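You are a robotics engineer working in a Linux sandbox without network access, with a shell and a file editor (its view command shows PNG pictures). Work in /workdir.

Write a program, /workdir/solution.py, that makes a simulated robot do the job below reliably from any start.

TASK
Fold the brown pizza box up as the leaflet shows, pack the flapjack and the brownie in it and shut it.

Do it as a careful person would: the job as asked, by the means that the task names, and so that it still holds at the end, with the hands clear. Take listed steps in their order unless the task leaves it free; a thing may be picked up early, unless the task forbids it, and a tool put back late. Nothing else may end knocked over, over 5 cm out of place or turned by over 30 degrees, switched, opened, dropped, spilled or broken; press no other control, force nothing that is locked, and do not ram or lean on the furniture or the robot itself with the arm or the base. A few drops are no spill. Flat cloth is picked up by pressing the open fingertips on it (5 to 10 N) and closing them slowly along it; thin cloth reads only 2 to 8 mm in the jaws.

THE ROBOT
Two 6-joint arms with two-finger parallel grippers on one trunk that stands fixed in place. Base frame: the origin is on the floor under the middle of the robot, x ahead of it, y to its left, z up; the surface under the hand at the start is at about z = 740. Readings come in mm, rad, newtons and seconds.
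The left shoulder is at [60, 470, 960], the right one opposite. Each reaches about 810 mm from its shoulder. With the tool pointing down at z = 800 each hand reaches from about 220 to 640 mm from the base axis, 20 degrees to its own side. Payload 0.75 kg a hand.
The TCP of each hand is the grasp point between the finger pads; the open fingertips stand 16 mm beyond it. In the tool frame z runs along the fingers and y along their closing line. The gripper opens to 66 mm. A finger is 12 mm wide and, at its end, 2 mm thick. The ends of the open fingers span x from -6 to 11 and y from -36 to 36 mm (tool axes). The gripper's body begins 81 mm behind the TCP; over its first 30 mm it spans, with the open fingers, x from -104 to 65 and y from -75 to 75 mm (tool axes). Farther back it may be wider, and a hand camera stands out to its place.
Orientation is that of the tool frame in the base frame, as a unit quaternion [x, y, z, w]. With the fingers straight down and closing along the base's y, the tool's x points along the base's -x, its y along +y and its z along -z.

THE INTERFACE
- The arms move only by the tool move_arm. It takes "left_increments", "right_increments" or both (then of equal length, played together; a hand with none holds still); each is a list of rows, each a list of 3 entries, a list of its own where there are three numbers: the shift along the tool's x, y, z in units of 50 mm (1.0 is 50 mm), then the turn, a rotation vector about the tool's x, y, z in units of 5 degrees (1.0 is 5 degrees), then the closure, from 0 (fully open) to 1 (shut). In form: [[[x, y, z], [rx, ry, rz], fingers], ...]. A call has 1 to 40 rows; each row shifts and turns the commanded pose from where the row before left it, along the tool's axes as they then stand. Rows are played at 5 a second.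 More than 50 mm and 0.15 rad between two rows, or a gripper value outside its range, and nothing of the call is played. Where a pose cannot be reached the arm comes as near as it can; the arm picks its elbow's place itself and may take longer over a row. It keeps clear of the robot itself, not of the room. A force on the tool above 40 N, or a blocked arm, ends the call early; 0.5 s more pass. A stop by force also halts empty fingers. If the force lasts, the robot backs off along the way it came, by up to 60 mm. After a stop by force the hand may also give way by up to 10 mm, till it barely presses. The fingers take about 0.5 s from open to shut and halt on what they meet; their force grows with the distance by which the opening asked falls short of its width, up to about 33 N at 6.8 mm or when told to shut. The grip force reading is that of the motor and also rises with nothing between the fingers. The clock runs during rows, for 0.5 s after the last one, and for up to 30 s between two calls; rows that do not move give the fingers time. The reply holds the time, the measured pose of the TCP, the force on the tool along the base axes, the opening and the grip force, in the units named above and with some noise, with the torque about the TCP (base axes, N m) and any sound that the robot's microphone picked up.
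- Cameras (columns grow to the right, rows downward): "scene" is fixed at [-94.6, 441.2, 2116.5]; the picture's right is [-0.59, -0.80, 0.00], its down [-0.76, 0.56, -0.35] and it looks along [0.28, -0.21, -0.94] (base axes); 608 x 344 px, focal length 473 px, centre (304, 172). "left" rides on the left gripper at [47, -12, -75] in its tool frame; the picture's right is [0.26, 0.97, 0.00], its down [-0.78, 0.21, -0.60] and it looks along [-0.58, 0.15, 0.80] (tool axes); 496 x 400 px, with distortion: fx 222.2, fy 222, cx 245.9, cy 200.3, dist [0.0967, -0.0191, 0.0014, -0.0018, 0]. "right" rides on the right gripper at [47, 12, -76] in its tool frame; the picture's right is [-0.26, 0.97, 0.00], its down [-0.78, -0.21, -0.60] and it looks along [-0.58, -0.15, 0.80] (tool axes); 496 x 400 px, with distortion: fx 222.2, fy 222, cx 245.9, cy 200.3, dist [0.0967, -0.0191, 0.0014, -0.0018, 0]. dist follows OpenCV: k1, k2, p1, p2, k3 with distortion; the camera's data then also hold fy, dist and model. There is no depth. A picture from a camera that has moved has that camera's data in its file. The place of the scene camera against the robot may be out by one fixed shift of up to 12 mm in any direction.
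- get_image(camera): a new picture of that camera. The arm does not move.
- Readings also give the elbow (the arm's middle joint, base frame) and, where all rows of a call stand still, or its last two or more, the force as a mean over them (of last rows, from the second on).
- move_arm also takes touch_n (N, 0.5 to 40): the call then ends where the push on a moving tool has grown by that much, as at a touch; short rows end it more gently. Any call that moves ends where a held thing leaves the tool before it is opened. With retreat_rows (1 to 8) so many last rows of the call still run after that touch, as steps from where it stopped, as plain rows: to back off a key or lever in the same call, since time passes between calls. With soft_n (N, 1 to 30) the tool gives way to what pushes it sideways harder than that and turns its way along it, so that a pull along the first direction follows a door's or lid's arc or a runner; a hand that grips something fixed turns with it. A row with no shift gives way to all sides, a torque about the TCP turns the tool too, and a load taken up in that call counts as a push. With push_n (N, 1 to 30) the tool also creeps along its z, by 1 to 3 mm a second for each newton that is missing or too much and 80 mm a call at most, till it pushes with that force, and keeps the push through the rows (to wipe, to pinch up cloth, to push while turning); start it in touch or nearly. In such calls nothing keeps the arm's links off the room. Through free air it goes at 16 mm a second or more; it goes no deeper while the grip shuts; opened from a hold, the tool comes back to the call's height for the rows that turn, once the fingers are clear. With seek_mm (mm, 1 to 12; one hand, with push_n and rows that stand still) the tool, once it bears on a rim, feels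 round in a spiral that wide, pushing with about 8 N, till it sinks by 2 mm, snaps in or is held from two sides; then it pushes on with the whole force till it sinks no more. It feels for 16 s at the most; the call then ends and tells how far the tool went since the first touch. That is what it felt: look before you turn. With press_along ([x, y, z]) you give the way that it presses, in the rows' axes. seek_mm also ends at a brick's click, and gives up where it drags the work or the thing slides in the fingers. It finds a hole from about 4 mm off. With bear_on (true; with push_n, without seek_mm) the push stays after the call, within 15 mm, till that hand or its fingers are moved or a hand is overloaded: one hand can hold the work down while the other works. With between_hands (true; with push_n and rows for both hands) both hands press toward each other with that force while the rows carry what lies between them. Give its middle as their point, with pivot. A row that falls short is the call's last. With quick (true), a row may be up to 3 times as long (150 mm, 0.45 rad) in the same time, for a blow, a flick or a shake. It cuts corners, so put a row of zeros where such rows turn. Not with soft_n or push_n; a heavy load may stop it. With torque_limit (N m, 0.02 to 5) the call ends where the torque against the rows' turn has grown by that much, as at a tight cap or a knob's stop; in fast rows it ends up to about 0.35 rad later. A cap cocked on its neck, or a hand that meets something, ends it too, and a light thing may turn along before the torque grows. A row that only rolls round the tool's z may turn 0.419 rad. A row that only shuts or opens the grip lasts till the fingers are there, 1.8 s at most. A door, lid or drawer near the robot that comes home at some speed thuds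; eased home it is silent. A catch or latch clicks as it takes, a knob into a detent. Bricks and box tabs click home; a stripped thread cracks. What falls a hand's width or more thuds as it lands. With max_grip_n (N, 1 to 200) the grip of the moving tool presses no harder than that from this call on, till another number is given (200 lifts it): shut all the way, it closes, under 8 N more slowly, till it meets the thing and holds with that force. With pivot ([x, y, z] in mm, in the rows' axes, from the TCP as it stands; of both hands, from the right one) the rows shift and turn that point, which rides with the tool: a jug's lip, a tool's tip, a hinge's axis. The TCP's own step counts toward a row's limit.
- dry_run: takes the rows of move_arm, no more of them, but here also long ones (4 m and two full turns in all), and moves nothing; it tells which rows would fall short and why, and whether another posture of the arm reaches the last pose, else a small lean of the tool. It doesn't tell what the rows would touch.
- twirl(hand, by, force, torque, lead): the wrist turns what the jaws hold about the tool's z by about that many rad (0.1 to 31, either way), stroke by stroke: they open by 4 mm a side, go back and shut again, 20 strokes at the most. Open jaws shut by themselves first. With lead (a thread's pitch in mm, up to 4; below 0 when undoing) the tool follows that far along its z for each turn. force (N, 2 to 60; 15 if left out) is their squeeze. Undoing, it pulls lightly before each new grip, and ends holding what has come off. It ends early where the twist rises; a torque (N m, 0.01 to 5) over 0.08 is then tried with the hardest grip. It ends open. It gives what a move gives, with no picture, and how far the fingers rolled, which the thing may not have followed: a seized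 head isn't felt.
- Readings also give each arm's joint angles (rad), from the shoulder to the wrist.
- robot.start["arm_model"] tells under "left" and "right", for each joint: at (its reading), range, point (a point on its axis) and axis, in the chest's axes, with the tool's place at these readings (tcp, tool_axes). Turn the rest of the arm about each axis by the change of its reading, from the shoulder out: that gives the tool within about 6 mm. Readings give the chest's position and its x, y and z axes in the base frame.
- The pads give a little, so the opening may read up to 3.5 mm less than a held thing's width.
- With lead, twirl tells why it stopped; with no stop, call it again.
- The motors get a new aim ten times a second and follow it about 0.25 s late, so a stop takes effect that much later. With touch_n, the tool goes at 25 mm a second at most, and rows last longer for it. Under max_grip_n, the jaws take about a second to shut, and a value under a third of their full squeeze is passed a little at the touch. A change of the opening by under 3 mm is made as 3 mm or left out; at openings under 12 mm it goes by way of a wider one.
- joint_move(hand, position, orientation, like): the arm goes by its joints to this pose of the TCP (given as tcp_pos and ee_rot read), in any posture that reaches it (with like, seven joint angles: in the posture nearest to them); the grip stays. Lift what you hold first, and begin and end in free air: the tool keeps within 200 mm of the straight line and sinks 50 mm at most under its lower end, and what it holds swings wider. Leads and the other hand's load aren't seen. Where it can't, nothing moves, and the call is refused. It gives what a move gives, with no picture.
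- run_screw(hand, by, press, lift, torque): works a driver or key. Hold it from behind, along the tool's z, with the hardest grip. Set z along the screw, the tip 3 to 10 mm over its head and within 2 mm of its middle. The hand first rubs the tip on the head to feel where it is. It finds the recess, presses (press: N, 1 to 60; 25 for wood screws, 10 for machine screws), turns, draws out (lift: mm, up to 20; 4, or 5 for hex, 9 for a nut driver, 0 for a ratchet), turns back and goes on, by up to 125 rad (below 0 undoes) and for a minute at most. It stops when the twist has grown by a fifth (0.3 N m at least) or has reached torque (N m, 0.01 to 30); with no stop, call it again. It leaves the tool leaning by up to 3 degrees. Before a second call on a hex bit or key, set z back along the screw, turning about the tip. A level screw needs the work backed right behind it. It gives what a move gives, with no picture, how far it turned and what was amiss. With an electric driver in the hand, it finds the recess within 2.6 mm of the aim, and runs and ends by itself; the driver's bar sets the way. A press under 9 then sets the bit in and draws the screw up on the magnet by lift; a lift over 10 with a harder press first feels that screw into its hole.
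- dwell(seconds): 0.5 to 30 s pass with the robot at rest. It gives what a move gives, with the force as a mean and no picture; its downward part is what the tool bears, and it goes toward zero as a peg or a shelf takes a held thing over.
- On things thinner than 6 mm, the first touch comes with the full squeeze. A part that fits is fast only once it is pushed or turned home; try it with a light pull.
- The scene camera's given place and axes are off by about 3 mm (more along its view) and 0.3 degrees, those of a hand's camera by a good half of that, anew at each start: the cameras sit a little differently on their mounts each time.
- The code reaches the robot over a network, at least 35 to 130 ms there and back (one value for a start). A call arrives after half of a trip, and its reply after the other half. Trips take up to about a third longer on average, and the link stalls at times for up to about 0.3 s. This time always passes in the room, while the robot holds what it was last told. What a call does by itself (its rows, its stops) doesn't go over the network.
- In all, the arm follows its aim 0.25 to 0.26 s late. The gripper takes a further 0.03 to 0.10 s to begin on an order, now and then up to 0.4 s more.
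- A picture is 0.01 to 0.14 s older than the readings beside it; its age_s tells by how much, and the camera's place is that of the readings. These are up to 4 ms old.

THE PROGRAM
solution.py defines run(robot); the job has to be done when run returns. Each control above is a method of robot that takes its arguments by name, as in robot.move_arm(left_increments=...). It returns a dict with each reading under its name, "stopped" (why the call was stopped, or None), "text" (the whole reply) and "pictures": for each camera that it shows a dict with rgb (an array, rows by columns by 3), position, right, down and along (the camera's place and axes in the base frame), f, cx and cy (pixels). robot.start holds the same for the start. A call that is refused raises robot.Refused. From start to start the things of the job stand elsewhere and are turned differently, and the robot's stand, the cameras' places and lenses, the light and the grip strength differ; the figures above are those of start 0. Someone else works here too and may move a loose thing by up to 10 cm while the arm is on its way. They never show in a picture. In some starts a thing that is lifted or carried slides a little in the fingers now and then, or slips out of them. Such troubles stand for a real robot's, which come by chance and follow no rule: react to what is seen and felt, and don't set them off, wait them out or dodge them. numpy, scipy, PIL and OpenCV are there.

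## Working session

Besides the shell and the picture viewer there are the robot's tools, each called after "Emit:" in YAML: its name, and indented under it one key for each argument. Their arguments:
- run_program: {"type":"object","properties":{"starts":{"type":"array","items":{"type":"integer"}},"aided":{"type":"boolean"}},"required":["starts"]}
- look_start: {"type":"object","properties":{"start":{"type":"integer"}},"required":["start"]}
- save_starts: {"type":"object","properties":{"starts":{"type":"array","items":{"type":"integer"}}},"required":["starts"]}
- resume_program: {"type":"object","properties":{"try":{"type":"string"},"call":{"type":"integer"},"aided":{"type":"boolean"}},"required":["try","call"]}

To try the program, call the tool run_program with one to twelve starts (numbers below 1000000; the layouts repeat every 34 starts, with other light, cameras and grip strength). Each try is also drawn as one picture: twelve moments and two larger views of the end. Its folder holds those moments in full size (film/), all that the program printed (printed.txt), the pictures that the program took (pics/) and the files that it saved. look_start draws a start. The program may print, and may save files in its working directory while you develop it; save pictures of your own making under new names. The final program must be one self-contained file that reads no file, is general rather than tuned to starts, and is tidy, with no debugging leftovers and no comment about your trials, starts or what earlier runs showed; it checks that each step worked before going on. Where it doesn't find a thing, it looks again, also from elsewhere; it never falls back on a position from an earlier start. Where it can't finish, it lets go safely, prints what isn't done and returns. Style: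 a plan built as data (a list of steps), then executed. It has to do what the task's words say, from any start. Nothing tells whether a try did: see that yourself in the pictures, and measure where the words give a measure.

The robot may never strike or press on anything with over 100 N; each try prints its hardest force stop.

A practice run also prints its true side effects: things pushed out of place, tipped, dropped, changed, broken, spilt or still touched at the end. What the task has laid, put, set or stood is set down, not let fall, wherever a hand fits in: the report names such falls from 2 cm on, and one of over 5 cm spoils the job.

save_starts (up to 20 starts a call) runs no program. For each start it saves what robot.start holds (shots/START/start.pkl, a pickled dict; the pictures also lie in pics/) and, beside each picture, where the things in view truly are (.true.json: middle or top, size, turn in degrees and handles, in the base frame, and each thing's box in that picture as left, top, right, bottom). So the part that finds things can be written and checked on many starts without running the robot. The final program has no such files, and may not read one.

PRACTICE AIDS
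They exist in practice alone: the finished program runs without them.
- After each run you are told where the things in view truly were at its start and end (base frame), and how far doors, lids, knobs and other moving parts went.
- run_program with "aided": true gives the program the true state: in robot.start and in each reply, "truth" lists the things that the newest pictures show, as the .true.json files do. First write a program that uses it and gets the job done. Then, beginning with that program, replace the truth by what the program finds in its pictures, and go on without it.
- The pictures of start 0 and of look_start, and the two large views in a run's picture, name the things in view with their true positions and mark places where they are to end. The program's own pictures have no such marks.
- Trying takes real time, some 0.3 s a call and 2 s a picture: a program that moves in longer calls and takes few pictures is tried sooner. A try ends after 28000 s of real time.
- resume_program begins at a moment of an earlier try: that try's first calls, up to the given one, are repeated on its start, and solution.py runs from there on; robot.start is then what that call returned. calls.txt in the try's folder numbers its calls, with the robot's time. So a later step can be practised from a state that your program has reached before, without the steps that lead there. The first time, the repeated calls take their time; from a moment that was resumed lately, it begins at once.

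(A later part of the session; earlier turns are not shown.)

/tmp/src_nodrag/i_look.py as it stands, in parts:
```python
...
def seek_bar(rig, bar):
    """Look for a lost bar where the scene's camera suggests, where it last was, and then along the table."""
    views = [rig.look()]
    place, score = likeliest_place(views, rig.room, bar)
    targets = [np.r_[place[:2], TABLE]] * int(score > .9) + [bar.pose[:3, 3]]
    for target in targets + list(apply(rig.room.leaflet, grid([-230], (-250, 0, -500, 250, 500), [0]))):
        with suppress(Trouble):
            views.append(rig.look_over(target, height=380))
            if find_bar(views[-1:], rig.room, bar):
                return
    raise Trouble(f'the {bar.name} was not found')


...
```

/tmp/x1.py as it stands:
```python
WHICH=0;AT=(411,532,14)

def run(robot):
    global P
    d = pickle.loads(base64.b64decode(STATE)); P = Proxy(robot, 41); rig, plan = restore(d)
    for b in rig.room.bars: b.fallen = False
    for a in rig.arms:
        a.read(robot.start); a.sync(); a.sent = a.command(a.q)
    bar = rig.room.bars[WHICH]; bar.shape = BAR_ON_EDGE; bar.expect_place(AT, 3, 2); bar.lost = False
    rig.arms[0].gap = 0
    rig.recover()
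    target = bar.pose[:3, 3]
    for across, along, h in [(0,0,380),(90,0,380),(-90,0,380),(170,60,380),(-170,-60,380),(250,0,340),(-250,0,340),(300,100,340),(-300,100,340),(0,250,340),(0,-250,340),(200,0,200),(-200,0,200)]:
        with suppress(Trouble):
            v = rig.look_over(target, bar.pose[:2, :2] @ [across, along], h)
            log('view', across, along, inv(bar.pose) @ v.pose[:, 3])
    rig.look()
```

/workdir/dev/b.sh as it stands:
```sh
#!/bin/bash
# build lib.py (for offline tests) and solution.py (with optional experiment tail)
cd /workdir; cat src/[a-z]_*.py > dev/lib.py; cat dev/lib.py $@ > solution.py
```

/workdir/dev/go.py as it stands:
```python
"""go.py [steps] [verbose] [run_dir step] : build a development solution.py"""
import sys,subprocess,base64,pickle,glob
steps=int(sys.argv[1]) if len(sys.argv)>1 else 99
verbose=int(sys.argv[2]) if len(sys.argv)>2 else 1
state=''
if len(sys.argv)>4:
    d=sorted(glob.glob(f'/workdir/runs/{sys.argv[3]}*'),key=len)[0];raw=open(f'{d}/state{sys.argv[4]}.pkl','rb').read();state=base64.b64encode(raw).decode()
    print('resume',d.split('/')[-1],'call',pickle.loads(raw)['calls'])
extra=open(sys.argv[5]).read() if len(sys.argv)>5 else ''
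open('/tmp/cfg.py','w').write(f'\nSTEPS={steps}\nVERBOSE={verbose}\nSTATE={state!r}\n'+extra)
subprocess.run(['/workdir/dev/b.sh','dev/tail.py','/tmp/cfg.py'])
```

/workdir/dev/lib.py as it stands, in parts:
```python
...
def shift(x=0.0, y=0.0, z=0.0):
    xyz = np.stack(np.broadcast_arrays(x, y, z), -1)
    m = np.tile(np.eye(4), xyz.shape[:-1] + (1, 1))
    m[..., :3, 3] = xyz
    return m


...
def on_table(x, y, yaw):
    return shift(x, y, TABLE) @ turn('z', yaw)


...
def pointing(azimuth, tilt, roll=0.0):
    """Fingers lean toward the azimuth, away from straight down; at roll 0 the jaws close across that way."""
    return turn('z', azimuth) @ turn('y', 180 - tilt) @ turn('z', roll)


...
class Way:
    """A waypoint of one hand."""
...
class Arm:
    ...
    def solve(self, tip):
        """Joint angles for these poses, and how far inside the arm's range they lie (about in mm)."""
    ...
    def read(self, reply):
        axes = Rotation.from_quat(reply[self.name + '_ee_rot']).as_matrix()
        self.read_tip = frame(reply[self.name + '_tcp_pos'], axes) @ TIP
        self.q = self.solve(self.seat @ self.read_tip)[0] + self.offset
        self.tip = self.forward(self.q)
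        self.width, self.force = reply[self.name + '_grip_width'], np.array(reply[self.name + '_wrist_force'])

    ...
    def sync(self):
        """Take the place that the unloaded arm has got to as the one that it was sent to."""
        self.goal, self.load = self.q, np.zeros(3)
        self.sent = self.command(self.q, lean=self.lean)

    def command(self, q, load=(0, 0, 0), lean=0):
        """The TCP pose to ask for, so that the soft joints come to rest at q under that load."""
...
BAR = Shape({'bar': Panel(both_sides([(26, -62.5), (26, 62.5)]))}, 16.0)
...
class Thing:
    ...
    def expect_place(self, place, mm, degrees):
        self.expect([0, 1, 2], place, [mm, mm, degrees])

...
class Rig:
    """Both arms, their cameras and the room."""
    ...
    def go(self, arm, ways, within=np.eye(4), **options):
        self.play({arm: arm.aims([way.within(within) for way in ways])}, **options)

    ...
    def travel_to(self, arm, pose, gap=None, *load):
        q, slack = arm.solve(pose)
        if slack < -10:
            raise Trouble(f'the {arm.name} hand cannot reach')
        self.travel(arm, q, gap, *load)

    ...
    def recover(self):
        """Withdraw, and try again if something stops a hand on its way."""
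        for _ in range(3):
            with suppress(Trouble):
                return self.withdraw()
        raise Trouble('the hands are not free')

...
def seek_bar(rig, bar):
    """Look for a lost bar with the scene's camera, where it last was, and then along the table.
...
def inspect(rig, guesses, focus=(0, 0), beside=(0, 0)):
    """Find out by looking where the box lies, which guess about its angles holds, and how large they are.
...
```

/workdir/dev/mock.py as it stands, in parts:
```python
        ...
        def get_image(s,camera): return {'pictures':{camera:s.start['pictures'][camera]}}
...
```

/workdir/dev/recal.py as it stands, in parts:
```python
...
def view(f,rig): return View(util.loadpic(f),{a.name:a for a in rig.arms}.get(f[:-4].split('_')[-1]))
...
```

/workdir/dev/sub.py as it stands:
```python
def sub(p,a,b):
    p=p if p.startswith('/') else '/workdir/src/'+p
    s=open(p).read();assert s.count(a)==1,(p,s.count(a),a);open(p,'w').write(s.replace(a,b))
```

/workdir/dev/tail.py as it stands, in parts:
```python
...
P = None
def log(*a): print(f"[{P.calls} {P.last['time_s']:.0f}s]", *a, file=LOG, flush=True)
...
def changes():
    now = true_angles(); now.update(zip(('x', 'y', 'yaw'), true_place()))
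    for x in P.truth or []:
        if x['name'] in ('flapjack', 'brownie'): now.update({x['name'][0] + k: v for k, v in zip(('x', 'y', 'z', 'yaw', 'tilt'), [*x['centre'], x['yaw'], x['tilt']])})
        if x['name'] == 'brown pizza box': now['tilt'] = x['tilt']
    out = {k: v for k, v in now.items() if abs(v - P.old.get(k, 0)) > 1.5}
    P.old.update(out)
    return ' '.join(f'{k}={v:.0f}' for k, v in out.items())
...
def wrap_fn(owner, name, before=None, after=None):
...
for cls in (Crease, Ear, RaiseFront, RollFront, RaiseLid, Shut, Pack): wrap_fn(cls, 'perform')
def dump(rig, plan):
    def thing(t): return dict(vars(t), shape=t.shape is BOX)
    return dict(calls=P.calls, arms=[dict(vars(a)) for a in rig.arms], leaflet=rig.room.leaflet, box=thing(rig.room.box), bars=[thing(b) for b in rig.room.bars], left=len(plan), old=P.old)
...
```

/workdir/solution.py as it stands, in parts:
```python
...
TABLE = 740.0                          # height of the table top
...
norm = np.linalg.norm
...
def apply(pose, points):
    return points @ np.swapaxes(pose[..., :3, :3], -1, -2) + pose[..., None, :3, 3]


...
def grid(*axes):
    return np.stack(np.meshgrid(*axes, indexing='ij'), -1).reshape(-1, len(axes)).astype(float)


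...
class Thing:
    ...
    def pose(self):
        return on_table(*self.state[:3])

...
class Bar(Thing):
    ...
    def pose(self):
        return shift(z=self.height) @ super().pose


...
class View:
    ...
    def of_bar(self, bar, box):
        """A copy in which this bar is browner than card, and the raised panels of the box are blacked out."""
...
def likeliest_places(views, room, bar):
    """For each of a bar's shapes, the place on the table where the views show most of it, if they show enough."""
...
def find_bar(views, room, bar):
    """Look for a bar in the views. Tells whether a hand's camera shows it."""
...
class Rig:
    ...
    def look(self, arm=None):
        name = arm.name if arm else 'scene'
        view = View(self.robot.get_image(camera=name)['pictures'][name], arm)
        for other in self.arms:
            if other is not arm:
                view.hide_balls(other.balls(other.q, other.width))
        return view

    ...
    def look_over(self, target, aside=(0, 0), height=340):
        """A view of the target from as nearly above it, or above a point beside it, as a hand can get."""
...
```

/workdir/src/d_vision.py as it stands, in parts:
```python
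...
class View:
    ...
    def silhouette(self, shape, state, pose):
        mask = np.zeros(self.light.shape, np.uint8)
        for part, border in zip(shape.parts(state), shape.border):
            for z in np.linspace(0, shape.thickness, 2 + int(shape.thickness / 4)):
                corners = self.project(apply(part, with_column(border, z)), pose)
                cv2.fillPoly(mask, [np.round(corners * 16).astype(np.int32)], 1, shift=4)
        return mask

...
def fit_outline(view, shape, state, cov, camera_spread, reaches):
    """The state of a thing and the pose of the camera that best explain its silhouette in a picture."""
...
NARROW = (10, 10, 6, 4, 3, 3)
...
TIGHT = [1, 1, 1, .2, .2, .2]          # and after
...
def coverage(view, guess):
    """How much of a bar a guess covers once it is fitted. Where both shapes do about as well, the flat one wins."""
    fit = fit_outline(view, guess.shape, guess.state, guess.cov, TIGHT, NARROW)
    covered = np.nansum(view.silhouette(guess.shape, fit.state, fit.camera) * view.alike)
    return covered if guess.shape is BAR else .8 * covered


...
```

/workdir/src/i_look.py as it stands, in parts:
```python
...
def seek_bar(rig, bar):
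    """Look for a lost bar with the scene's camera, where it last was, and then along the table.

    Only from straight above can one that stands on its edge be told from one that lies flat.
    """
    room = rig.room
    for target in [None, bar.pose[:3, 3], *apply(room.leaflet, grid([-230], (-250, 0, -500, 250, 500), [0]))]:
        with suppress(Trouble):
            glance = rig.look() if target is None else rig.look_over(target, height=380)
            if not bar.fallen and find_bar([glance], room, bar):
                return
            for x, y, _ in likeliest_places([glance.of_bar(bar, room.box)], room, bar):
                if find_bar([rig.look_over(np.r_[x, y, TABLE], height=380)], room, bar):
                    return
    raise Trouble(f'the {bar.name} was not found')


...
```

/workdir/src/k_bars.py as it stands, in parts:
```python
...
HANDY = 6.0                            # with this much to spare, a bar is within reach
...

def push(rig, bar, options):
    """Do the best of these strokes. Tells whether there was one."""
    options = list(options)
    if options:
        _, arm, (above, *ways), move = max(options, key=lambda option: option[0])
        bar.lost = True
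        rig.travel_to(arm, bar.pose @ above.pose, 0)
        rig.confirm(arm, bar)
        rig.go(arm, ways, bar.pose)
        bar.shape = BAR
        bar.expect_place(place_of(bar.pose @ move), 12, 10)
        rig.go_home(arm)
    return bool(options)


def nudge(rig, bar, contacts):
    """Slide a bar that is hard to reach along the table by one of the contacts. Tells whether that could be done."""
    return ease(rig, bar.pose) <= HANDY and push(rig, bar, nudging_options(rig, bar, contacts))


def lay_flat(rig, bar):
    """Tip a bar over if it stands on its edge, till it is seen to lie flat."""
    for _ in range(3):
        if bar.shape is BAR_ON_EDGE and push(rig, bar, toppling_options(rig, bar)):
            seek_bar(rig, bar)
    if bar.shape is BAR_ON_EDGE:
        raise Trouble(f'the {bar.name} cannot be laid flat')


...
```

View /tmp/m.png

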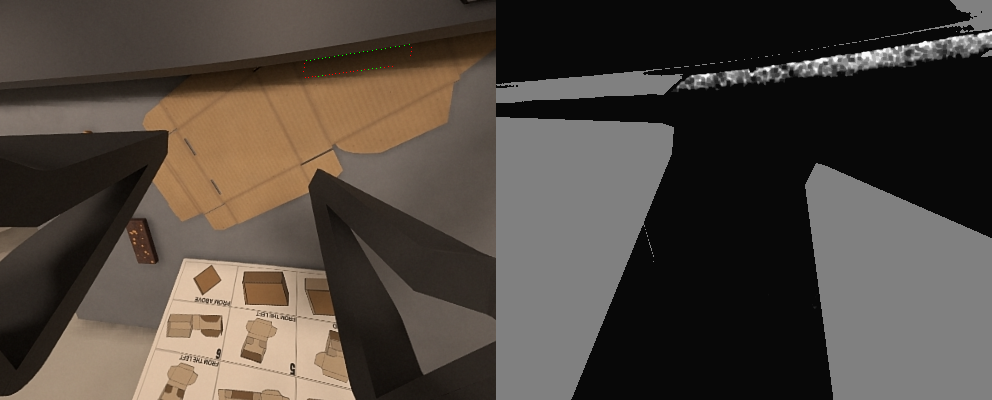

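```bash
cd /workdir && cat > /tmp/e.py <<'E'
from sub import sub
sub('d_vision.py', '''    """How much of a bar a guess covers once it is fitted. Where both shapes do about as well, the flat one wins."""
    fit = fit_outline(view, guess.shape, guess.state, guess.cov, TIGHT, NARROW)
    covered = np.nansum(view.silhouette(guess.shape, fit.state, fit.camera) * view.alike)
    return covered if guess.shape is BAR else .8 * covered
''', '''    """How much of a bar a guess covers once it is fitted. One on its edge has to be plain to see to count."""
    fit = fit_outline(view, guess.shape, guess.state, guess.cov, TIGHT, NARROW)
    covered = view.alike[(view.silhouette(guess.shape, fit.state, fit.camera) > 0) & np.isfinite(view.alike)]
    if guess.shape is BAR:
        return covered.sum()
    return .8 * covered.sum() if covered.sum() > covered.size / 2 else -np.inf
''')
E
./py /tmp/e.py
sed -i "s/def dump(rig, plan):/wrap_fn(None, 'push', after=lambda r, rig, bar, o: r and log('  pushed to', bar.state[:3], changes()))\nwrap_fn(None, 'find_bar', after=lambda r, v, room, bar: bar.fallen and log('   find', r, bar.shape is BAR_ON_EDGE, bar.state[:3], changes()))\ndef dump(rig, plan):/" dev/tail.py
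sed -i "s/def thing(t): return dict(vars(t), shape=t.shape is BOX)/def thing(t): return dict(vars(t), shape=t.shape is BOX, edge=t.shape is BAR_ON_EDGE)/" dev/tail.py
cat > /tmp/x.py <<'E'

_restore = restore
def restore(d):
    rig, plan = _restore(d)
    for a in rig.arms:
        a.read(P.start); a.sync(); a.sent = a.command(a.q)
    bar = rig.room.bars[WHICH]; bar.fallen = bar.lost = True; rig.arms[0].gap = 0
    bar.expect_place(np.r_[rig.arms[0].tip[:2, 3], 0], 30, 30)
    def watch(r, *a, **k): P.get_image(camera='scene'); log('   moved', changes(), rig.arms[0].tip[:3, 3])
    keep = Rig.play; wrap_fn(Rig, 'play', after=watch); watch(0)
    rig.recover(); Rig.play = keep
    inspect(rig, [{}])
    return rig, plan
E
(echo "WHICH=0"; cat /tmp/x.py) > /tmp/x1.py; python3 dev/go.py 1 1 084_start136 0 /tmp/x1.py
```

```text
resume 084_start136 call 0
```

Emit:
resume_program:
  try: "084_start136"
  call: 41
  aided: true

```text
start 136: the program ran to its end; ended at 166 s after 17 calls; force stops 0; side effects: flapjack was let fall 4 cm into its place; picture: runs/093_start136/film.png
truly, at the start (base frame, mm): brown pizza box middle [312.0, 179.0, 741.0], turned 24.0 degrees; flapjack middle [475.0, -83.0, 748.0], turned 42.0 degrees; brown pizza box inside top [311.0, 180.0, 743.0], turned 24.0 degrees; brownie middle [370.0, -205.0, 748.0], turned -156.0 degrees; brown pizza box right side middle [417.0, 226.0, 741.0], turned to -0.0 degrees (shut 90.0, open 0.0); brown pizza box right back ear middle [368.0, 333.0, 741.0], turned to 0.0 degrees (shut 90.0, open 0.0); brown pizza box back wall middle [262.0, 289.0, 741.0], turned to -0.0 degrees (shut 90.0, open 0.0); brown pizza box left front ear middle [255.0, 24.0, 741.0], turned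 to -0.0 degrees (shut 90.0, open 0.0); brown pizza box right front ear middle [465.0, 118.0, 741.0], turned to -0.0 degrees (shut 90.0, open 0.0); brown pizza box inner wall middle [387.0, 11.0, 741.0], turned to -0.0 degrees (shut 90.0, open 0.0); brown pizza box front wall middle [361.0, 69.0, 741.0], turned to -0.0 degrees (shut 90.0, open 0.0); brown pizza box wall top middle [374.0, 40.0, 741.0], turned to -0.0 degrees (shut 90.0, open 0.0); brown pizza box left side middle [206.0, 132.0, 741.0], turned to 0.0 degrees (shut 90.0, open 0.0); brown pizza box right lid wing middle [309.0, 439.0, 741.0], turned to 0.0 degrees (shut 90.0, open 0.0); brown pizza box lid middle [215.0, 394.0, 741.0], turned to 0.0 degrees (shut 90.0, open 0.0); leaflet middle [667.0, 308.0, 873.0], turned -90.0 degrees
truly, at the end (base frame, mm): brown pizza box middle [312.0, 179.0, 741.0], turned 24.0 degrees; flapjack middle [390.0, 586.0, 748.0], turned 29.0 degrees; brown pizza box inside top [311.0, 180.0, 743.0], turned 24.0 degrees; brownie middle [370.0, -205.0, 748.0], turned -156.0 degrees; brown pizza box right lid wing middle [309.0, 439.0, 741.0], turned to 0.0 degrees (shut 90.0, open 0.0); brown pizza box right back ear middle [368.0, 333.0, 741.0], turned to 0.0 degrees (shut 90.0, open 0.0)
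truly, parts that move: brown pizza box right side turns from 90 (shut) to 0 (open) degrees: -0 at the start, -0 to -0 on the way, -0 at the end; brown pizza box right back ear turns from 90 (shut) to 0 (open) degrees: 0 at the start, 0 to 0 on the way, 0 at the end; brown pizza box back wall turns from 90 (shut) to 0 (open) degrees: -0 at the start, -0 to -0 on the way, -0 at the end; brown pizza box left front ear turns from 90 (shut) to 0 (open) degrees: -0 at the start, -0 to -0 on the way, -0 at the end; brown pizza box right front ear turns from 90 (shut) to 0 (open) degrees: -0 at the start, -0 to -0 on the way, -0 at the end; brown pizza box inner wall turns from 90 (shut) to 0 (open) degrees: -0 at the start, -0 to -0 on the way, -0 at the end; brown pizza box front wall turns from 90 (shut) to 0 (open) degrees: -0 at the start, -0 to -0 on the way, -0 at the end; brown pizza box wall top turns from 90 (shut) to 0 (open) degrees: -0 at the start, -0 to -0 on the way, -0 at the end
```

```bash
cd /workdir && (echo "WHICH=1"; cat /tmp/x.py) > /tmp/x1.py; python3 dev/go.py 1 1 084_start130 0 /tmp/x1.py
```

```text
resume 084_start130 call 0
```

Emit:
resume_program:
  try: "084_start130"
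  call: 41
  aided: true

```text
start 130: the program ran to its end; ended at 154 s after 15 calls; force stops 0; side effects: bake brownie was dropped, not set down; brownie was let fall 10 cm into its place; picture: runs/094_start130/film.png
truly, at the start (base frame, mm): brown pizza box middle [430.0, 242.0, 741.0], turned 18.0 degrees; flapjack middle [257.0, -177.0, 748.0], turned -92.0 degrees; brown pizza box inside top [429.0, 244.0, 743.0], turned 18.0 degrees; brownie middle [427.0, -96.0, 748.0], turned -170.0 degrees; brown pizza box left side middle [320.0, 206.0, 741.0], turned to 0.0 degrees (shut 90.0, open 0.0); brown pizza box left front ear middle [358.0, 94.0, 741.0], turned to -0.0 degrees (shut 90.0, open 0.0); brown pizza box front wall middle [468.0, 128.0, 741.0], turned to -0.0 degrees (shut 90.0, open 0.0); brown pizza box wall top middle [478.0, 98.0, 741.0], turned to -0.0 degrees (shut 90.0, open 0.0); brown pizza box left back ear middle [283.0, 317.0, 741.0], turned to 0.0 degrees (shut 90.0, open 0.0); brown pizza box back wall middle [391.0, 356.0, 741.0], turned to -0.0 degrees (shut 90.0, open 0.0); brown pizza box inner wall middle [488.0, 68.0, 741.0], turned to -0.0 degrees (shut 90.0, open 0.0); brown pizza box right side middle [539.0, 279.0, 741.0], turned to -0.0 degrees (shut 90.0, open 0.0); brown pizza box right front ear middle [576.0, 167.0, 741.0], turned to -0.0 degrees (shut 90.0, open 0.0); brown pizza box right back ear middle [501.0, 390.0, 741.0], turned to 0.0 degrees (shut 90.0, open 0.0); brown pizza box left lid wing middle [255.0, 436.0, 741.0], turned to 0.0 degrees (shut 90.0, open 0.0); brown pizza box lid middle [355.0, 466.0, 741.0], turned to 0.0 degrees (shut 90.0, open 0.0)
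truly, at the end (base frame, mm): brown pizza box middle [430.0, 242.0, 741.0], turned 18.0 degrees; flapjack middle [257.0, -177.0, 748.0], turned -92.0 degrees; brown pizza box inside top [429.0, 244.0, 743.0], turned 18.0 degrees; brownie middle [481.0, -161.0, 766.0], turned 153.0 degrees; brown pizza box lid middle [355.0, 466.0, 741.0], turned to 0.0 degrees (shut 90.0, open 0.0); brown pizza box back wall middle [391.0, 356.0, 741.0], turned to -0.0 degrees (shut 90.0, open 0.0); brown pizza box left lid wing middle [255.0, 436.0, 741.0], turned to 0.0 degrees (shut 90.0, open 0.0)
truly, parts that move: brown pizza box left side turns from 90 (shut) to 0 (open) degrees: 0 at the start, 0 to 0 on the way, 0 at the end; brown pizza box left front ear turns from 90 (shut) to 0 (open) degrees: -0 at the start, -0 to -0 on the way, -0 at the end; brown pizza box front wall turns from 90 (shut) to 0 (open) degrees: -0 at the start, -0 to -0 on the way, -0 at the end; brown pizza box wall top turns from 90 (shut) to 0 (open) degrees: -0 at the start, -0 to -0 on the way, -0 at the end; brown pizza box left back ear turns from 90 (shut) to 0 (open) degrees: 0 at the start, 0 to 0 on the way, 0 at the end; brown pizza box back wall turns from 90 (shut) to 0 (open) degrees: -0 at the start, -0 to -0 on the way, -0 at the end; brown pizza box inner wall turns from 90 (shut) to 0 (open) degrees: -0 at the start, -0 to -0 on the way, -0 at the end; brown pizza box right side turns from 90 (shut) to 0 (open) degrees: -0 at the start, -0 to -0 on the way, -0 at the end
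```

```bash
cd /workdir && for r in 093 094; do cat runs/${r}_*/printed.txt; grep -v "sync" runs/${r}_*/log.txt | cut -c1-170 | head -36; done
```

```text
[1 147s]    moved x=312 y=179 yaw=24 fx=391 fy=586 fz=789 fyaw=29 bx=370 by=-205 bz=748 byaw=-156 [381. 590. 786.]
[3 149s]    moved fz=748 [381. 590. 786.]
[5 151s]    moved  [363. 617. 863.]
[7 152s]    moved  [363. 617. 863.]
[9 156s]    moved  [ 354.  422. 1161.]
[12 161s]   inspect err [-3.  7.  1.]  | 
[12 161s] == 0 fold up the right wall
[16 166s]    find True False [379. 595.  31.] 
[16 166s]   seek_bar [379. 595.  31.] 
FAILED )
                ~~~~^^^^^^^^^^^^^^^^^^^^^^^^^^^^^^^
  File "solution.py", line 1132, in __init__
    roles = list(roles)
  File "solution.py", line 1425, in <genexpr>
    return [(self.lifting(angles.get(self.panel, 0), side, flip) for side in (-35, -25, -15, 15, 25, 35)
             ~~~~~~~~~~~~^^^^^^^^^^^^^^^^^^^^^^^^^^^^^^^^^^^^^^^
  File "solution.py", line 1448, in lifting
    at(-edge, 0, load=push(0, 9, 0)), at(-edge, 0, load=push(0, inward, 0), rest=1)],
                      ~~~~^^^^^^^^^
  File "solution.py", line 2609, in g
    try: r = f(*a, **k)
             ~^^^^^^^^^
  File "solution.py", line 2371, in push
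    options = list(options)
TypeError: 'int' object is not iterable

[17 166s] end 
[1 135s]    moved x=430 y=242 yaw=18 fx=257 fy=-177 fz=748 fyaw=-92 bx=481 by=-161 bz=766 byaw=153 btilt=90 [462. -74. 906.]
[3 137s]    moved  [462. -74. 906.]
[5 139s]    moved  [454. -34. 976.]
[7 143s]    moved  [ 349.  417. 1162.]
[10 148s]   inspect err [ 4. -1. -1.]  | 
[10 148s] == 0 fold up the right wall
[14 153s]    find True False [ 501. -157.   23.] 
[14 153s]   seek_bar [ 501. -157.   23.] 
FAILED )
                ~~~~^^^^^^^^^^^^^^^^^^^^^^^^^^^^^^^
  File "solution.py", line 1132, in __init__
    roles = list(roles)
  File "solution.py", line 1425, in <genexpr>
    return [(self.lifting(angles.get(self.panel, 0), side, flip) for side in (-35, -25, -15, 15, 25, 35)
             ~~~~~~~~~~~~^^^^^^^^^^^^^^^^^^^^^^^^^^^^^^^^^^^^^^^
  File "solution.py", line 1448, in lifting
    at(-edge, 0, load=push(0, 9, 0)), at(-edge, 0, load=push(0, inward, 0), rest=1)],
                      ~~~~^^^^^^^^^
  File "solution.py", line 2609, in g
    try: r = f(*a, **k)
             ~^^^^^^^^^
  File "solution.py", line 2371, in push
    options = list(options)
TypeError: 'int' object is not iterable

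[15 153s] end 
```

```bash
cd /workdir && cat > /tmp/e.py <<'E'
from sub import sub
sub('i_look.py', '''    """Look for a lost bar with the scene's camera, where it last was, and then along the table.
''', '''    """Look for a lost bar where the scene's camera suggests, where it last was, and then along the table.
''')
sub('i_look.py', '''    for target in [None, bar.pose[:3, 3], *apply(room.leaflet, grid([-230], (-250, 0, -500, 250, 500), [0]))]:
        with suppress(Trouble):
            glance = rig.look() if target is None else rig.look_over(target, height=380)
            if not bar.fallen and find_bar([glance], room, bar):
                return
            for x, y, _ in likeliest_places([glance.of_bar(bar, room.box)], room, bar):
                if find_bar([rig.look_over(np.r_[x, y, TABLE], height=380)], room, bar):
                    return
''', '''    targets = [np.r_[x, y, TABLE] for x, y, _ in likeliest_places([rig.look().of_bar(bar, room.box)], room, bar)]
    for target in [*targets, bar.pose[:3, 3], *apply(room.leaflet, grid([-230], (-250, 0, -500, 250, 500), [0]))]:
        with suppress(Trouble):
            if find_bar([rig.look_over(target, height=380)], room, bar):
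                bar.lost = bar.fallen and norm(bar.pose[:3, 3] - target) > 60
                if not bar.lost or find_bar([rig.look_over(bar.pose[:3, 3], height=380)], room, bar):
                    return
''')
sub('k_bars.py', "def push(rig, bar, options):", "def shove(rig, bar, options):")
sub('k_bars.py', "<= HANDY and push(", "<= HANDY and shove(")
sub('k_bars.py', "BAR_ON_EDGE and push(", "BAR_ON_EDGE and shove(")
E
./py /tmp/e.py; sed -i "s/wrap_fn(None, 'push',/wrap_fn(None, 'shove',/" dev/tail.py; dev/b.sh; grep -oE "^(def|class) \w+|^[A-Z_]+ =" solution.py | awk '{print ($1=="def"||$1=="class")?$2:$1}' | sort | uniq -d; echo "dups above"; (echo "WHICH=0"; cat /tmp/x.py) > /tmp/x1.py; python3 dev/go.py 1 1 084_start136 0 /tmp/x1.py
```

```text
dups above
resume 084_start136 call 0
```

Emit:
resume_program:
  try: "084_start136"
  call: 45
  aided: true

```text
start 136: the program ran to its end; ended at 306 s after 63 calls; force stops 0; side effects: none; picture: runs/095_start136/film.png
truly, at the start (base frame, mm): brown pizza box middle [312.0, 179.0, 741.0], turned 24.0 degrees; flapjack middle [475.0, -83.0, 748.0], turned 42.0 degrees; brown pizza box inside top [311.0, 180.0, 743.0], turned 24.0 degrees; brownie middle [370.0, -205.0, 748.0], turned -156.0 degrees; brown pizza box right side middle [417.0, 226.0, 741.0], turned to -0.0 degrees (shut 90.0, open 0.0); brown pizza box right back ear middle [368.0, 333.0, 741.0], turned to 0.0 degrees (shut 90.0, open 0.0); brown pizza box back wall middle [262.0, 289.0, 741.0], turned to -0.0 degrees (shut 90.0, open 0.0); brown pizza box left front ear middle [255.0, 24.0, 741.0], turned to -0.0 degrees (shut 90.0, open 0.0); brown pizza box right front ear middle [465.0, 118.0, 741.0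], turned to -0.0 degrees (shut 90.0, open 0.0); brown pizza box inner wall middle [387.0, 11.0, 741.0], turned to -0.0 degrees (shut 90.0, open 0.0); brown pizza box front wall middle [361.0, 69.0, 741.0], turned to -0.0 degrees (shut 90.0, open 0.0); brown pizza box wall top middle [374.0, 40.0, 741.0], turned to -0.0 degrees (shut 90.0, open 0.0); brown pizza box left side middle [206.0, 132.0, 741.0], turned to 0.0 degrees (shut 90.0, open 0.0); brown pizza box right lid wing middle [309.0, 439.0, 741.0], turned to 0.0 degrees (shut 90.0, open 0.0); brown pizza box lid middle [215.0, 394.0, 741.0], turned to 0.0 degrees (shut 90.0, open 0.0); leaflet middle [667.0, 308.0, 873.0], turned -90.0 degrees
truly, at the end (base frame, mm): brown pizza box middle [358.0, 111.0, 742.0], turned 27.0 degrees; flapjack middle [390.0, 586.0, 748.0], turned 29.0 degrees; brown pizza box inside top [357.0, 112.0, 743.0], turned 27.0 degrees; brownie middle [255.0, -286.0, 748.0], turned -91.0 degrees; brown pizza box right back ear middle [399.0, 257.0, 771.0], turned to -38.4 degrees (shut 90.0, open 0.0); brown pizza box right lid wing middle [342.0, 371.0, 742.0], turned to 0.0 degrees (shut 90.0, open 0.0)
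truly, parts that move: brown pizza box right side turns from 90 (shut) to 0 (open) degrees: -0 at the start, -0 to 158.6 on the way, 93.9 at the end; brown pizza box right back ear turns from 90 (shut) to 0 (open) degrees: 0 at the start, -70.4 to 0 on the way, -38.4 at the end; brown pizza box back wall turns from 90 (shut) to 0 (open) degrees: -0 at the start, -0 to -0 on the way, -0 at the end; brown pizza box left front ear turns from 90 (shut) to 0 (open) degrees: -0 at the start, -0 to -0 on the way, 0 at the end; brown pizza box right front ear turns from 90 (shut) to 0 (open) degrees: -0 at the start, -70.4 to -0 on the way, -38.4 at the end; brown pizza box inner wall turns from 90 (shut) to 0 (open) degrees: -0 at the start, -0 to -0 on the way, 0 at the end; brown pizza box front wall turns from 90 (shut) to 0 (open) degrees: -0 at the start, -0 to -0 on the way, 0 at the end; brown pizza box wall top turns from 90 (shut) to 0 (open) degrees: -0 at the start, -0 to -0 on the way, 0 at the end
```

```bash
cd /workdir && (echo "WHICH=1"; cat /tmp/x.py) > /tmp/x1.py; python3 dev/go.py 1 1 084_start130 0 /tmp/x1.py
```

```text
resume 084_start130 call 0
```

Emit:
resume_program:
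  try: "084_start130"
  call: 41
  aided: true

```text
start 130: the program ran to its end; ended at 363 s after 93 calls; force stops 0; side effects: none; picture: runs/096_start130/film.png
truly, at the start (base frame, mm): brown pizza box middle [430.0, 242.0, 741.0], turned 18.0 degrees; flapjack middle [257.0, -177.0, 748.0], turned -92.0 degrees; brown pizza box inside top [429.0, 244.0, 743.0], turned 18.0 degrees; brownie middle [427.0, -96.0, 748.0], turned -170.0 degrees; brown pizza box left side middle [320.0, 206.0, 741.0], turned to 0.0 degrees (shut 90.0, open 0.0); brown pizza box left front ear middle [358.0, 94.0, 741.0], turned to -0.0 degrees (shut 90.0, open 0.0); brown pizza box front wall middle [468.0, 128.0, 741.0], turned to -0.0 degrees (shut 90.0, open 0.0); brown pizza box wall top middle [478.0, 98.0, 741.0], turned to -0.0 degrees (shut 90.0, open 0.0); brown pizza box left back ear middle [283.0, 317.0, 741.0], turned to 0.0 degrees (shut 90.0, open 0.0); brown pizza box back wall middle [391.0, 356.0, 741.0], turned to -0.0 degrees (shut 90.0, open 0.0); brown pizza box inner wall middle [488.0, 68.0, 741.0], turned to -0.0 degrees (shut 90.0, open 0.0); brown pizza box right side middle [539.0, 279.0, 741.0], turned to -0.0 degrees (shut 90.0, open 0.0); brown pizza box right front ear middle [576.0, 167.0, 741.0], turned to -0.0 degrees (shut 90.0, open 0.0); brown pizza box right back ear middle [501.0, 390.0, 741.0], turned to 0.0 degrees (shut 90.0, open 0.0); brown pizza box left lid wing middle [255.0, 436.0, 741.0], turned to 0.0 degrees (shut 90.0, open 0.0); brown pizza box lid middle [355.0, 466.0, 741.0], turned to 0.0 degrees (shut 90.0, open 0.0)
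truly, at the end (base frame, mm): 
truly, parts that move: brown pizza box left side turns from 90 (shut) to 0 (open) degrees: 0 at the start, 0 to 0 on the way, 0 at the end; brown pizza box left front ear turns from 90 (shut) to 0 (open) degrees: -0 at the start, -0 to -0 on the way, 0 at the end; brown pizza box front wall turns from 90 (shut) to 0 (open) degrees: -0 at the start, -0 to 0.1 on the way, 0 at the end; brown pizza box wall top turns from 90 (shut) to 0 (open) degrees: -0 at the start, -0 to -0 on the way, -0 at the end; brown pizza box left back ear turns from 90 (shut) to 0 (open) degrees: 0 at the start, 0 to 0.1 on the way, 0.1 at the end; brown pizza box back wall turns from 90 (shut) to 0 (open) degrees: -0 at the start, -0 to -0 on the way, -0 at the end; brown pizza box inner wall turns from 90 (shut) to 0 (open) degrees: -0 at the start, -0 to -0 on the way, -0 at the end; brown pizza box right side turns from 90 (shut) to 0 (open) degrees: -0 at the start, -0 to 159.6 on the way, 94.6 at the end
```

```bash
cd /workdir && for r in 095 096; do cat runs/${r}_*/printed.txt; grep -v "sync" runs/${r}_*/log.txt | cut -c1-170 | head -30; done
```

```text
[1 155s]    moved x=312 y=179 yaw=24 fx=390 fy=586 fz=748 fyaw=29 bx=370 by=-205 bz=748 byaw=-156 [ 295.  450. 1091.]
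[3 157s]    moved  [ 294.  449. 1092.]
[5 158s]    moved  [ 350.  417. 1168.]
[8 163s]   inspect err [-3.  8.  1.]  | 
[8 163s] == 0 fold up the right wall
[12 168s]    find True False [378. 594.  31.] 
[12 168s]   seek_bar [378. 594.  31.] 
[15 202s]    r confirm [ 372. -197.   26.] 
[17 203s]    r confirm [ 372. -197.   26.] 
[19 208s]     bar w43.7 f3.2
[20 210s]     bar w46.8 f1.8
[20 210s]   took w46.8 f1.8 by=-203 bz=789
[22 214s]     bar w46.8 f2.2
[25 219s]   laid bx=255 by=-286 bz=748 byaw=-91
[27 219s]    r confirm [ 257. -281.   90.] 
[28 222s]   park at [ 257. -281.   90.] False 
[28 222s]   slide [308. 186.  26.] -> [360. 120.  26.]
[30 227s]    l confirm err [-5.  8.  1.]  
[31 230s]    l take lag[-1. -0. -1.] F[-1.  4. 18.] w66  
[33 234s]    l leave lag[ 1. -1. -1.] F[ 0.  0. -1.] w66  x=361 y=113 yaw=26
[33 234s]   slid to [360. 120.  26.] 
[37 244s]   inspect err [-2.  8.  1.]  | 
[37 244s]   cast left spare 15 at [359. 122.  27.]
[39 249s]    r confirm err [-2.  8.  1.]  
[40 252s]    r hold lag[ 4. -1.  4.] F[-5. -6. 20.] w0  
[43 256s]    held F[ 4.  7. 25.] load[  0.   0. -32.] 
[45 260s]    l confirm err [-2. 10.  1.]  
[46 263s]    l touch lag[-3.  3. -0.] F[-3.  8. 17.] w65  
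[47 265s]    l push lag[-2.  1.  1.] F[17. -4. -0.] w66  
[48 267s]     finger [46. 56.] F[15.  5.  7.] RS=45 x=358
[1 135s]    moved x=430 y=242 yaw=18 fx=257 fy=-177 fz=748 fyaw=-92 bx=481 by=-161 bz=766 byaw=153 btilt=90 [462. -74. 906.]
[3 137s]    moved  [462. -74. 906.]
[5 139s]    moved  [454. -34. 976.]
[7 143s]    moved  [ 349.  417. 1162.]
[10 148s]   inspect err [ 5. -1. -0.]  | 
[10 148s] == 0 fold up the right wall
[14 153s]    find True False [ 501. -157.   23.] 
[17 161s]    find True True [ 481. -165.   24.] 
[17 161s]   seek_bar [ 481. -165.   24.] 
[19 165s]    r confirm [ 482. -164.   24.] 
[21 172s]   pushed to [ 515. -149.   24.] bx=509 by=-148 bz=748 byaw=25 btilt=180
[25 180s]    find True False [ 511. -152.   24.] 
[28 188s]    find True False [ 510. -152.   24.] 
[28 188s]   seek_bar [ 510. -152.   24.] 
[30 222s]    r confirm [ 509. -152.   24.] 
[32 223s]    r confirm [ 509. -152.   24.] 
[34 228s]     bar w46.2 f3.9
[35 230s]     bar w46.2 f3.6
[35 230s]   took w46.2 f3.6 bx=512 by=-146 bz=789
[37 232s]     bar w46.2 f4.5
[40 237s]   laid bx=386 by=-36 bz=748 byaw=30
[42 237s]    r confirm [386. -39.  29.] 
[43 241s]   park at [386. -39.  29.] True 
[45 248s]    l confirm [388. -37.  29.] 
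[47 249s]    l confirm [388. -38.  29.] 
[49 254s]     bar w46.2 f4.0
[50 256s]     bar w46.2 f4.1
[50 256s]   took w46.2 f4.1 by=-33 bz=788
[52 263s]     bar w46.2 f4.1
[55 268s]   laid bx=552 by=591 bz=748
```

```bash
cd /workdir
cat > /tmp/x1.py <<'E'

_restore = restore
def restore(d):
    rig, plan = _restore(d)
    for a in rig.arms:
        a.read(P.start); a.sync(); a.sent = a.command(a.q)
    bar = rig.room.bars[1]; bar.fallen = bar.lost = True; rig.arms[0].gap = 0
    bar.expect_place(np.r_[rig.arms[0].tip[:2, 3], 0], 30, 30)
    rig.recover(); seek_bar(rig, bar)
    arm = rig.arms[1]; target = on_table(425, 95, 24) @ shift(z=4)
    grips = [shift(0, 0, 22) @ pointing(90, t, r) for t in (-40, -30, -20, 20, 30, 40) for r in (0, 180)]
    grip = max(grips, key=lambda g: min(arm.solve(shift(z=z) @ p @ g)[1] for p in (bar.pose, target) for z in (0, 60)))
    rig.travel_to(arm, shift(z=60) @ bar.pose @ grip, 40)
    rig.go(arm, [Way(bar.pose @ grip, 40, pace=8, rest=1)])
    rig.go(arm, [Way(bar.pose @ grip, 0, rest=7)], max_grip_n=4)
    rig.go(arm, [Way(shift(z=14) @ bar.pose @ grip, 0, pace=6), Way(shift(z=14) @ target @ grip, 0, pace=10), Way(target @ grip, 0, pace=3, rest=2)])
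    rig.go(arm, [Way(target @ grip, 40, rest=5)]); rig.go(arm, [Way(shift(z=70) @ target @ grip, 40, pace=8)], max_grip_n=200)
    bar.shape = BAR; bar.lost = True; bar.expect_place((400, 150, 70), 30, 30)
    rig.recover(); inspect(rig, [{}])
    return rig, plan
E
python3 dev/go.py 1 1 084_start130 0 /tmp/x1.py
```

```text
resume 084_start130 call 0
```

Emit:
resume_program:
  try: "084_start130"
  call: 41
  aided: true

```text
start 130: the program ran to its end; ended at 166 s after 14 calls; force stops 0; side effects: bake brownie is still touched; bake brownie was dropped, not set down; brownie was let fall 10 cm into its place; picture: runs/097_start130/film.png
truly, at the start (base frame, mm): brown pizza box middle [430.0, 242.0, 741.0], turned 18.0 degrees; flapjack middle [257.0, -177.0, 748.0], turned -92.0 degrees; brown pizza box inside top [429.0, 244.0, 743.0], turned 18.0 degrees; brownie middle [427.0, -96.0, 748.0], turned -170.0 degrees; brown pizza box left side middle [320.0, 206.0, 741.0], turned to 0.0 degrees (shut 90.0, open 0.0); brown pizza box left front ear middle [358.0, 94.0, 741.0], turned to -0.0 degrees (shut 90.0, open 0.0); brown pizza box front wall middle [468.0, 128.0, 741.0], turned to -0.0 degrees (shut 90.0, open 0.0); brown pizza box wall top middle [478.0, 98.0, 741.0], turned to -0.0 degrees (shut 90.0, open 0.0); brown pizza box left back ear middle [283.0, 317.0, 741.0], turned to 0.0 degrees (shut 90.0, open 0.0); brown pizza box back wall middle [391.0, 356.0, 741.0], turned to -0.0 degrees (shut 90.0, open 0.0); brown pizza box inner wall middle [488.0, 68.0, 741.0], turned to -0.0 degrees (shut 90.0, open 0.0); brown pizza box right side middle [539.0, 279.0, 741.0], turned to -0.0 degrees (shut 90.0, open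 0.0); brown pizza box right front ear middle [576.0, 167.0, 741.0], turned to -0.0 degrees (shut 90.0, open 0.0); brown pizza box right back ear middle [501.0, 390.0, 741.0], turned to 0.0 degrees (shut 90.0, open 0.0); brown pizza box left lid wing middle [255.0, 436.0, 741.0], turned to 0.0 degrees (shut 90.0, open 0.0); brown pizza box lid middle [355.0, 466.0, 741.0], turned to 0.0 degrees (shut 90.0, open 0.0)
truly, at the end (base frame, mm): brown pizza box middle [430.0, 242.0, 741.0], turned 18.0 degrees; flapjack middle [257.0, -177.0, 748.0], turned -92.0 degrees; brown pizza box inside top [429.0, 244.0, 743.0], turned 18.0 degrees; brownie middle [478.0, -163.0, 766.0], turned 24.0 degrees; brown pizza box inner wall middle [488.0, 68.0, 741.0], turned to -0.0 degrees (shut 90.0, open 0.0); brown pizza box wall top middle [478.0, 98.0, 741.0], turned to -0.0 degrees (shut 90.0, open 0.0); brown pizza box left front ear middle [358.0, 94.0, 741.0], turned to -0.0 degrees (shut 90.0, open 0.0); brown pizza box front wall middle [468.0, 128.0, 741.0], turned to -0.0 degrees (shut 90.0, open 0.0); brown pizza box right front ear middle [576.0, 167.0, 741.0], turned to -0.0 degrees (shut 90.0, open 0.0); brown pizza box left side middle [320.0, 206.0, 741.0], turned to 0.0 degrees (shut 90.0, open 0.0); brown pizza box lid middle [355.0, 466.0, 741.0], turned to 0.0 degrees (shut 90.0, open 0.0); brown pizza box back wall middle [391.0, 356.0, 741.0], turned to -0.0 degrees (shut 90.0, open 0.0); brown pizza box left lid wing middle [255.0, 436.0, 741.0], turned to 0.0 degrees (shut 90.0, open 0.0); brown pizza box left back ear middle [283.0, 317.0, 741.0], turned to 0.0 degrees (shut 90.0, open 0.0)
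truly, parts that move: brown pizza box left side turns from 90 (shut) to 0 (open) degrees: 0 at the start, 0 to 0 on the way, 0 at the end; brown pizza box left front ear turns from 90 (shut) to 0 (open) degrees: -0 at the start, -0 to -0 on the way, -0 at the end; brown pizza box front wall turns from 90 (shut) to 0 (open) degrees: -0 at the start, -0 to -0 on the way, -0 at the end; brown pizza box wall top turns from 90 (shut) to 0 (open) degrees: -0 at the start, -0 to -0 on the way, -0 at the end; brown pizza box left back ear turns from 90 (shut) to 0 (open) degrees: 0 at the start, 0 to 0 on the way, 0 at the end; brown pizza box back wall turns from 90 (shut) to 0 (open) degrees: -0 at the start, -0 to -0 on the way, -0 at the end; brown pizza box inner wall turns from 90 (shut) to 0 (open) degrees: -0 at the start, -0 to -0 on the way, -0 at the end; brown pizza box right side turns from 90 (shut) to 0 (open) degrees: -0 at the start, -0 to -0 on the way, -0 at the end
```

```bash
cd /workdir && for r in 097; do cat runs/${r}_*/printed.txt; grep -v "sync" runs/${r}_*/log.txt | cut -c1-170 | head -30; done; ls runs/081_start27/state1[2-4].pkl; grep "== 1[2-4]" runs/081_*/log.txt
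```

```text
[7 147s]    find True False [ 501. -157.   23.] x=430 y=242 yaw=18 fx=257 fy=-177 fz=748 fyaw=-92 bx=481 by=-161 bz=766 byaw=153 btilt=90
[10 156s]    find True True [ 481. -165.   24.] 
[10 156s]   seek_bar [ 481. -165.   24.] 
FAILED                 ~~~~~~~^^^
  File "solution.py", line 2691, in restore
    rig.go(arm, [Way(shift(z=14) @ bar.pose @ grip, 0, pace=6), Way(shift(z=14) @ target @ grip, 0, pace=10), Way(target @ grip, 0, pace=3, rest=2)])
    ~~~~~~^^^^^^^^^^^^^^^^^^^^^^^^^^^^^^^^^^^^^^^^^^^^^^^^^^^^^^^^^^^^^^^^^^^^^^^^^^^^^^^^^^^^^^^^^^^^^^^^^^^^^^^^^^^^^^^^^^^^^^^^^^^^^^^^^^^^^^^^^^^
  File "solution.py", line 957, in go
    self.play({arm: arm.aims([way.within(within) for way in ways])}, **options)
                    ~~~~~~~~^^^^^^^^^^^^^^^^^^^^^^^^^^^^^^^^^^^^^^
  File "solution.py", line 299, in aims
    raise Trouble(f'the {self.name} hand cannot reach')
<run_path>.Trouble: the right hand cannot reach

[14 166s] end bx=478 by=-163 byaw=24
runs/081_start27/state12.pkl
runs/081_start27/state13.pkl
runs/081_start27/state14.pkl
runs/081_start14/log.txt:[385 1113s] == 12 pack the flapjack
runs/081_start14/log.txt:[404 1163s] == 13 pack the brownie
runs/081_start14/log.txt:[434 1245s] == 14 shut the lid
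runs/081_start15/log.txt:[379 1110s] == 12 pack the flapjack
runs/081_start15/log.txt:[400 1165s] == 13 pack the brownie
runs/081_start15/log.txt:[427 1226s] == 14 shut the lid
runs/081_start16/log.txt:[377 1074s] == 12 pack the flapjack
runs/081_start16/log.txt:[411 1159s] == 13 pack the brownie
runs/081_start16/log.txt:[431 1216s] == 14 shut the lid
runs/081_start18/log.txt:[418 1111s] == 12 pack the flapjack
runs/081_start18/log.txt:[437 1156s] == 13 pack the brownie
runs/081_start18/log.txt:[457 1212s] == 14 shut the lid
runs/081_start21/log.txt:[393 1110s] == 12 pack the flapjack
runs/081_start21/log.txt:[412 1160s] == 13 pack the brownie
runs/081_start21/log.txt:[447 1249s] == 14 shut the lid
runs/081_start27/log.txt:[437 1251s] == 12 pack the flapjack
runs/081_start27/log.txt:[458 1309s] == 13 pack the brownie
runs/081_start27/log.txt:[479 1370s] == 14 shut the lid
```

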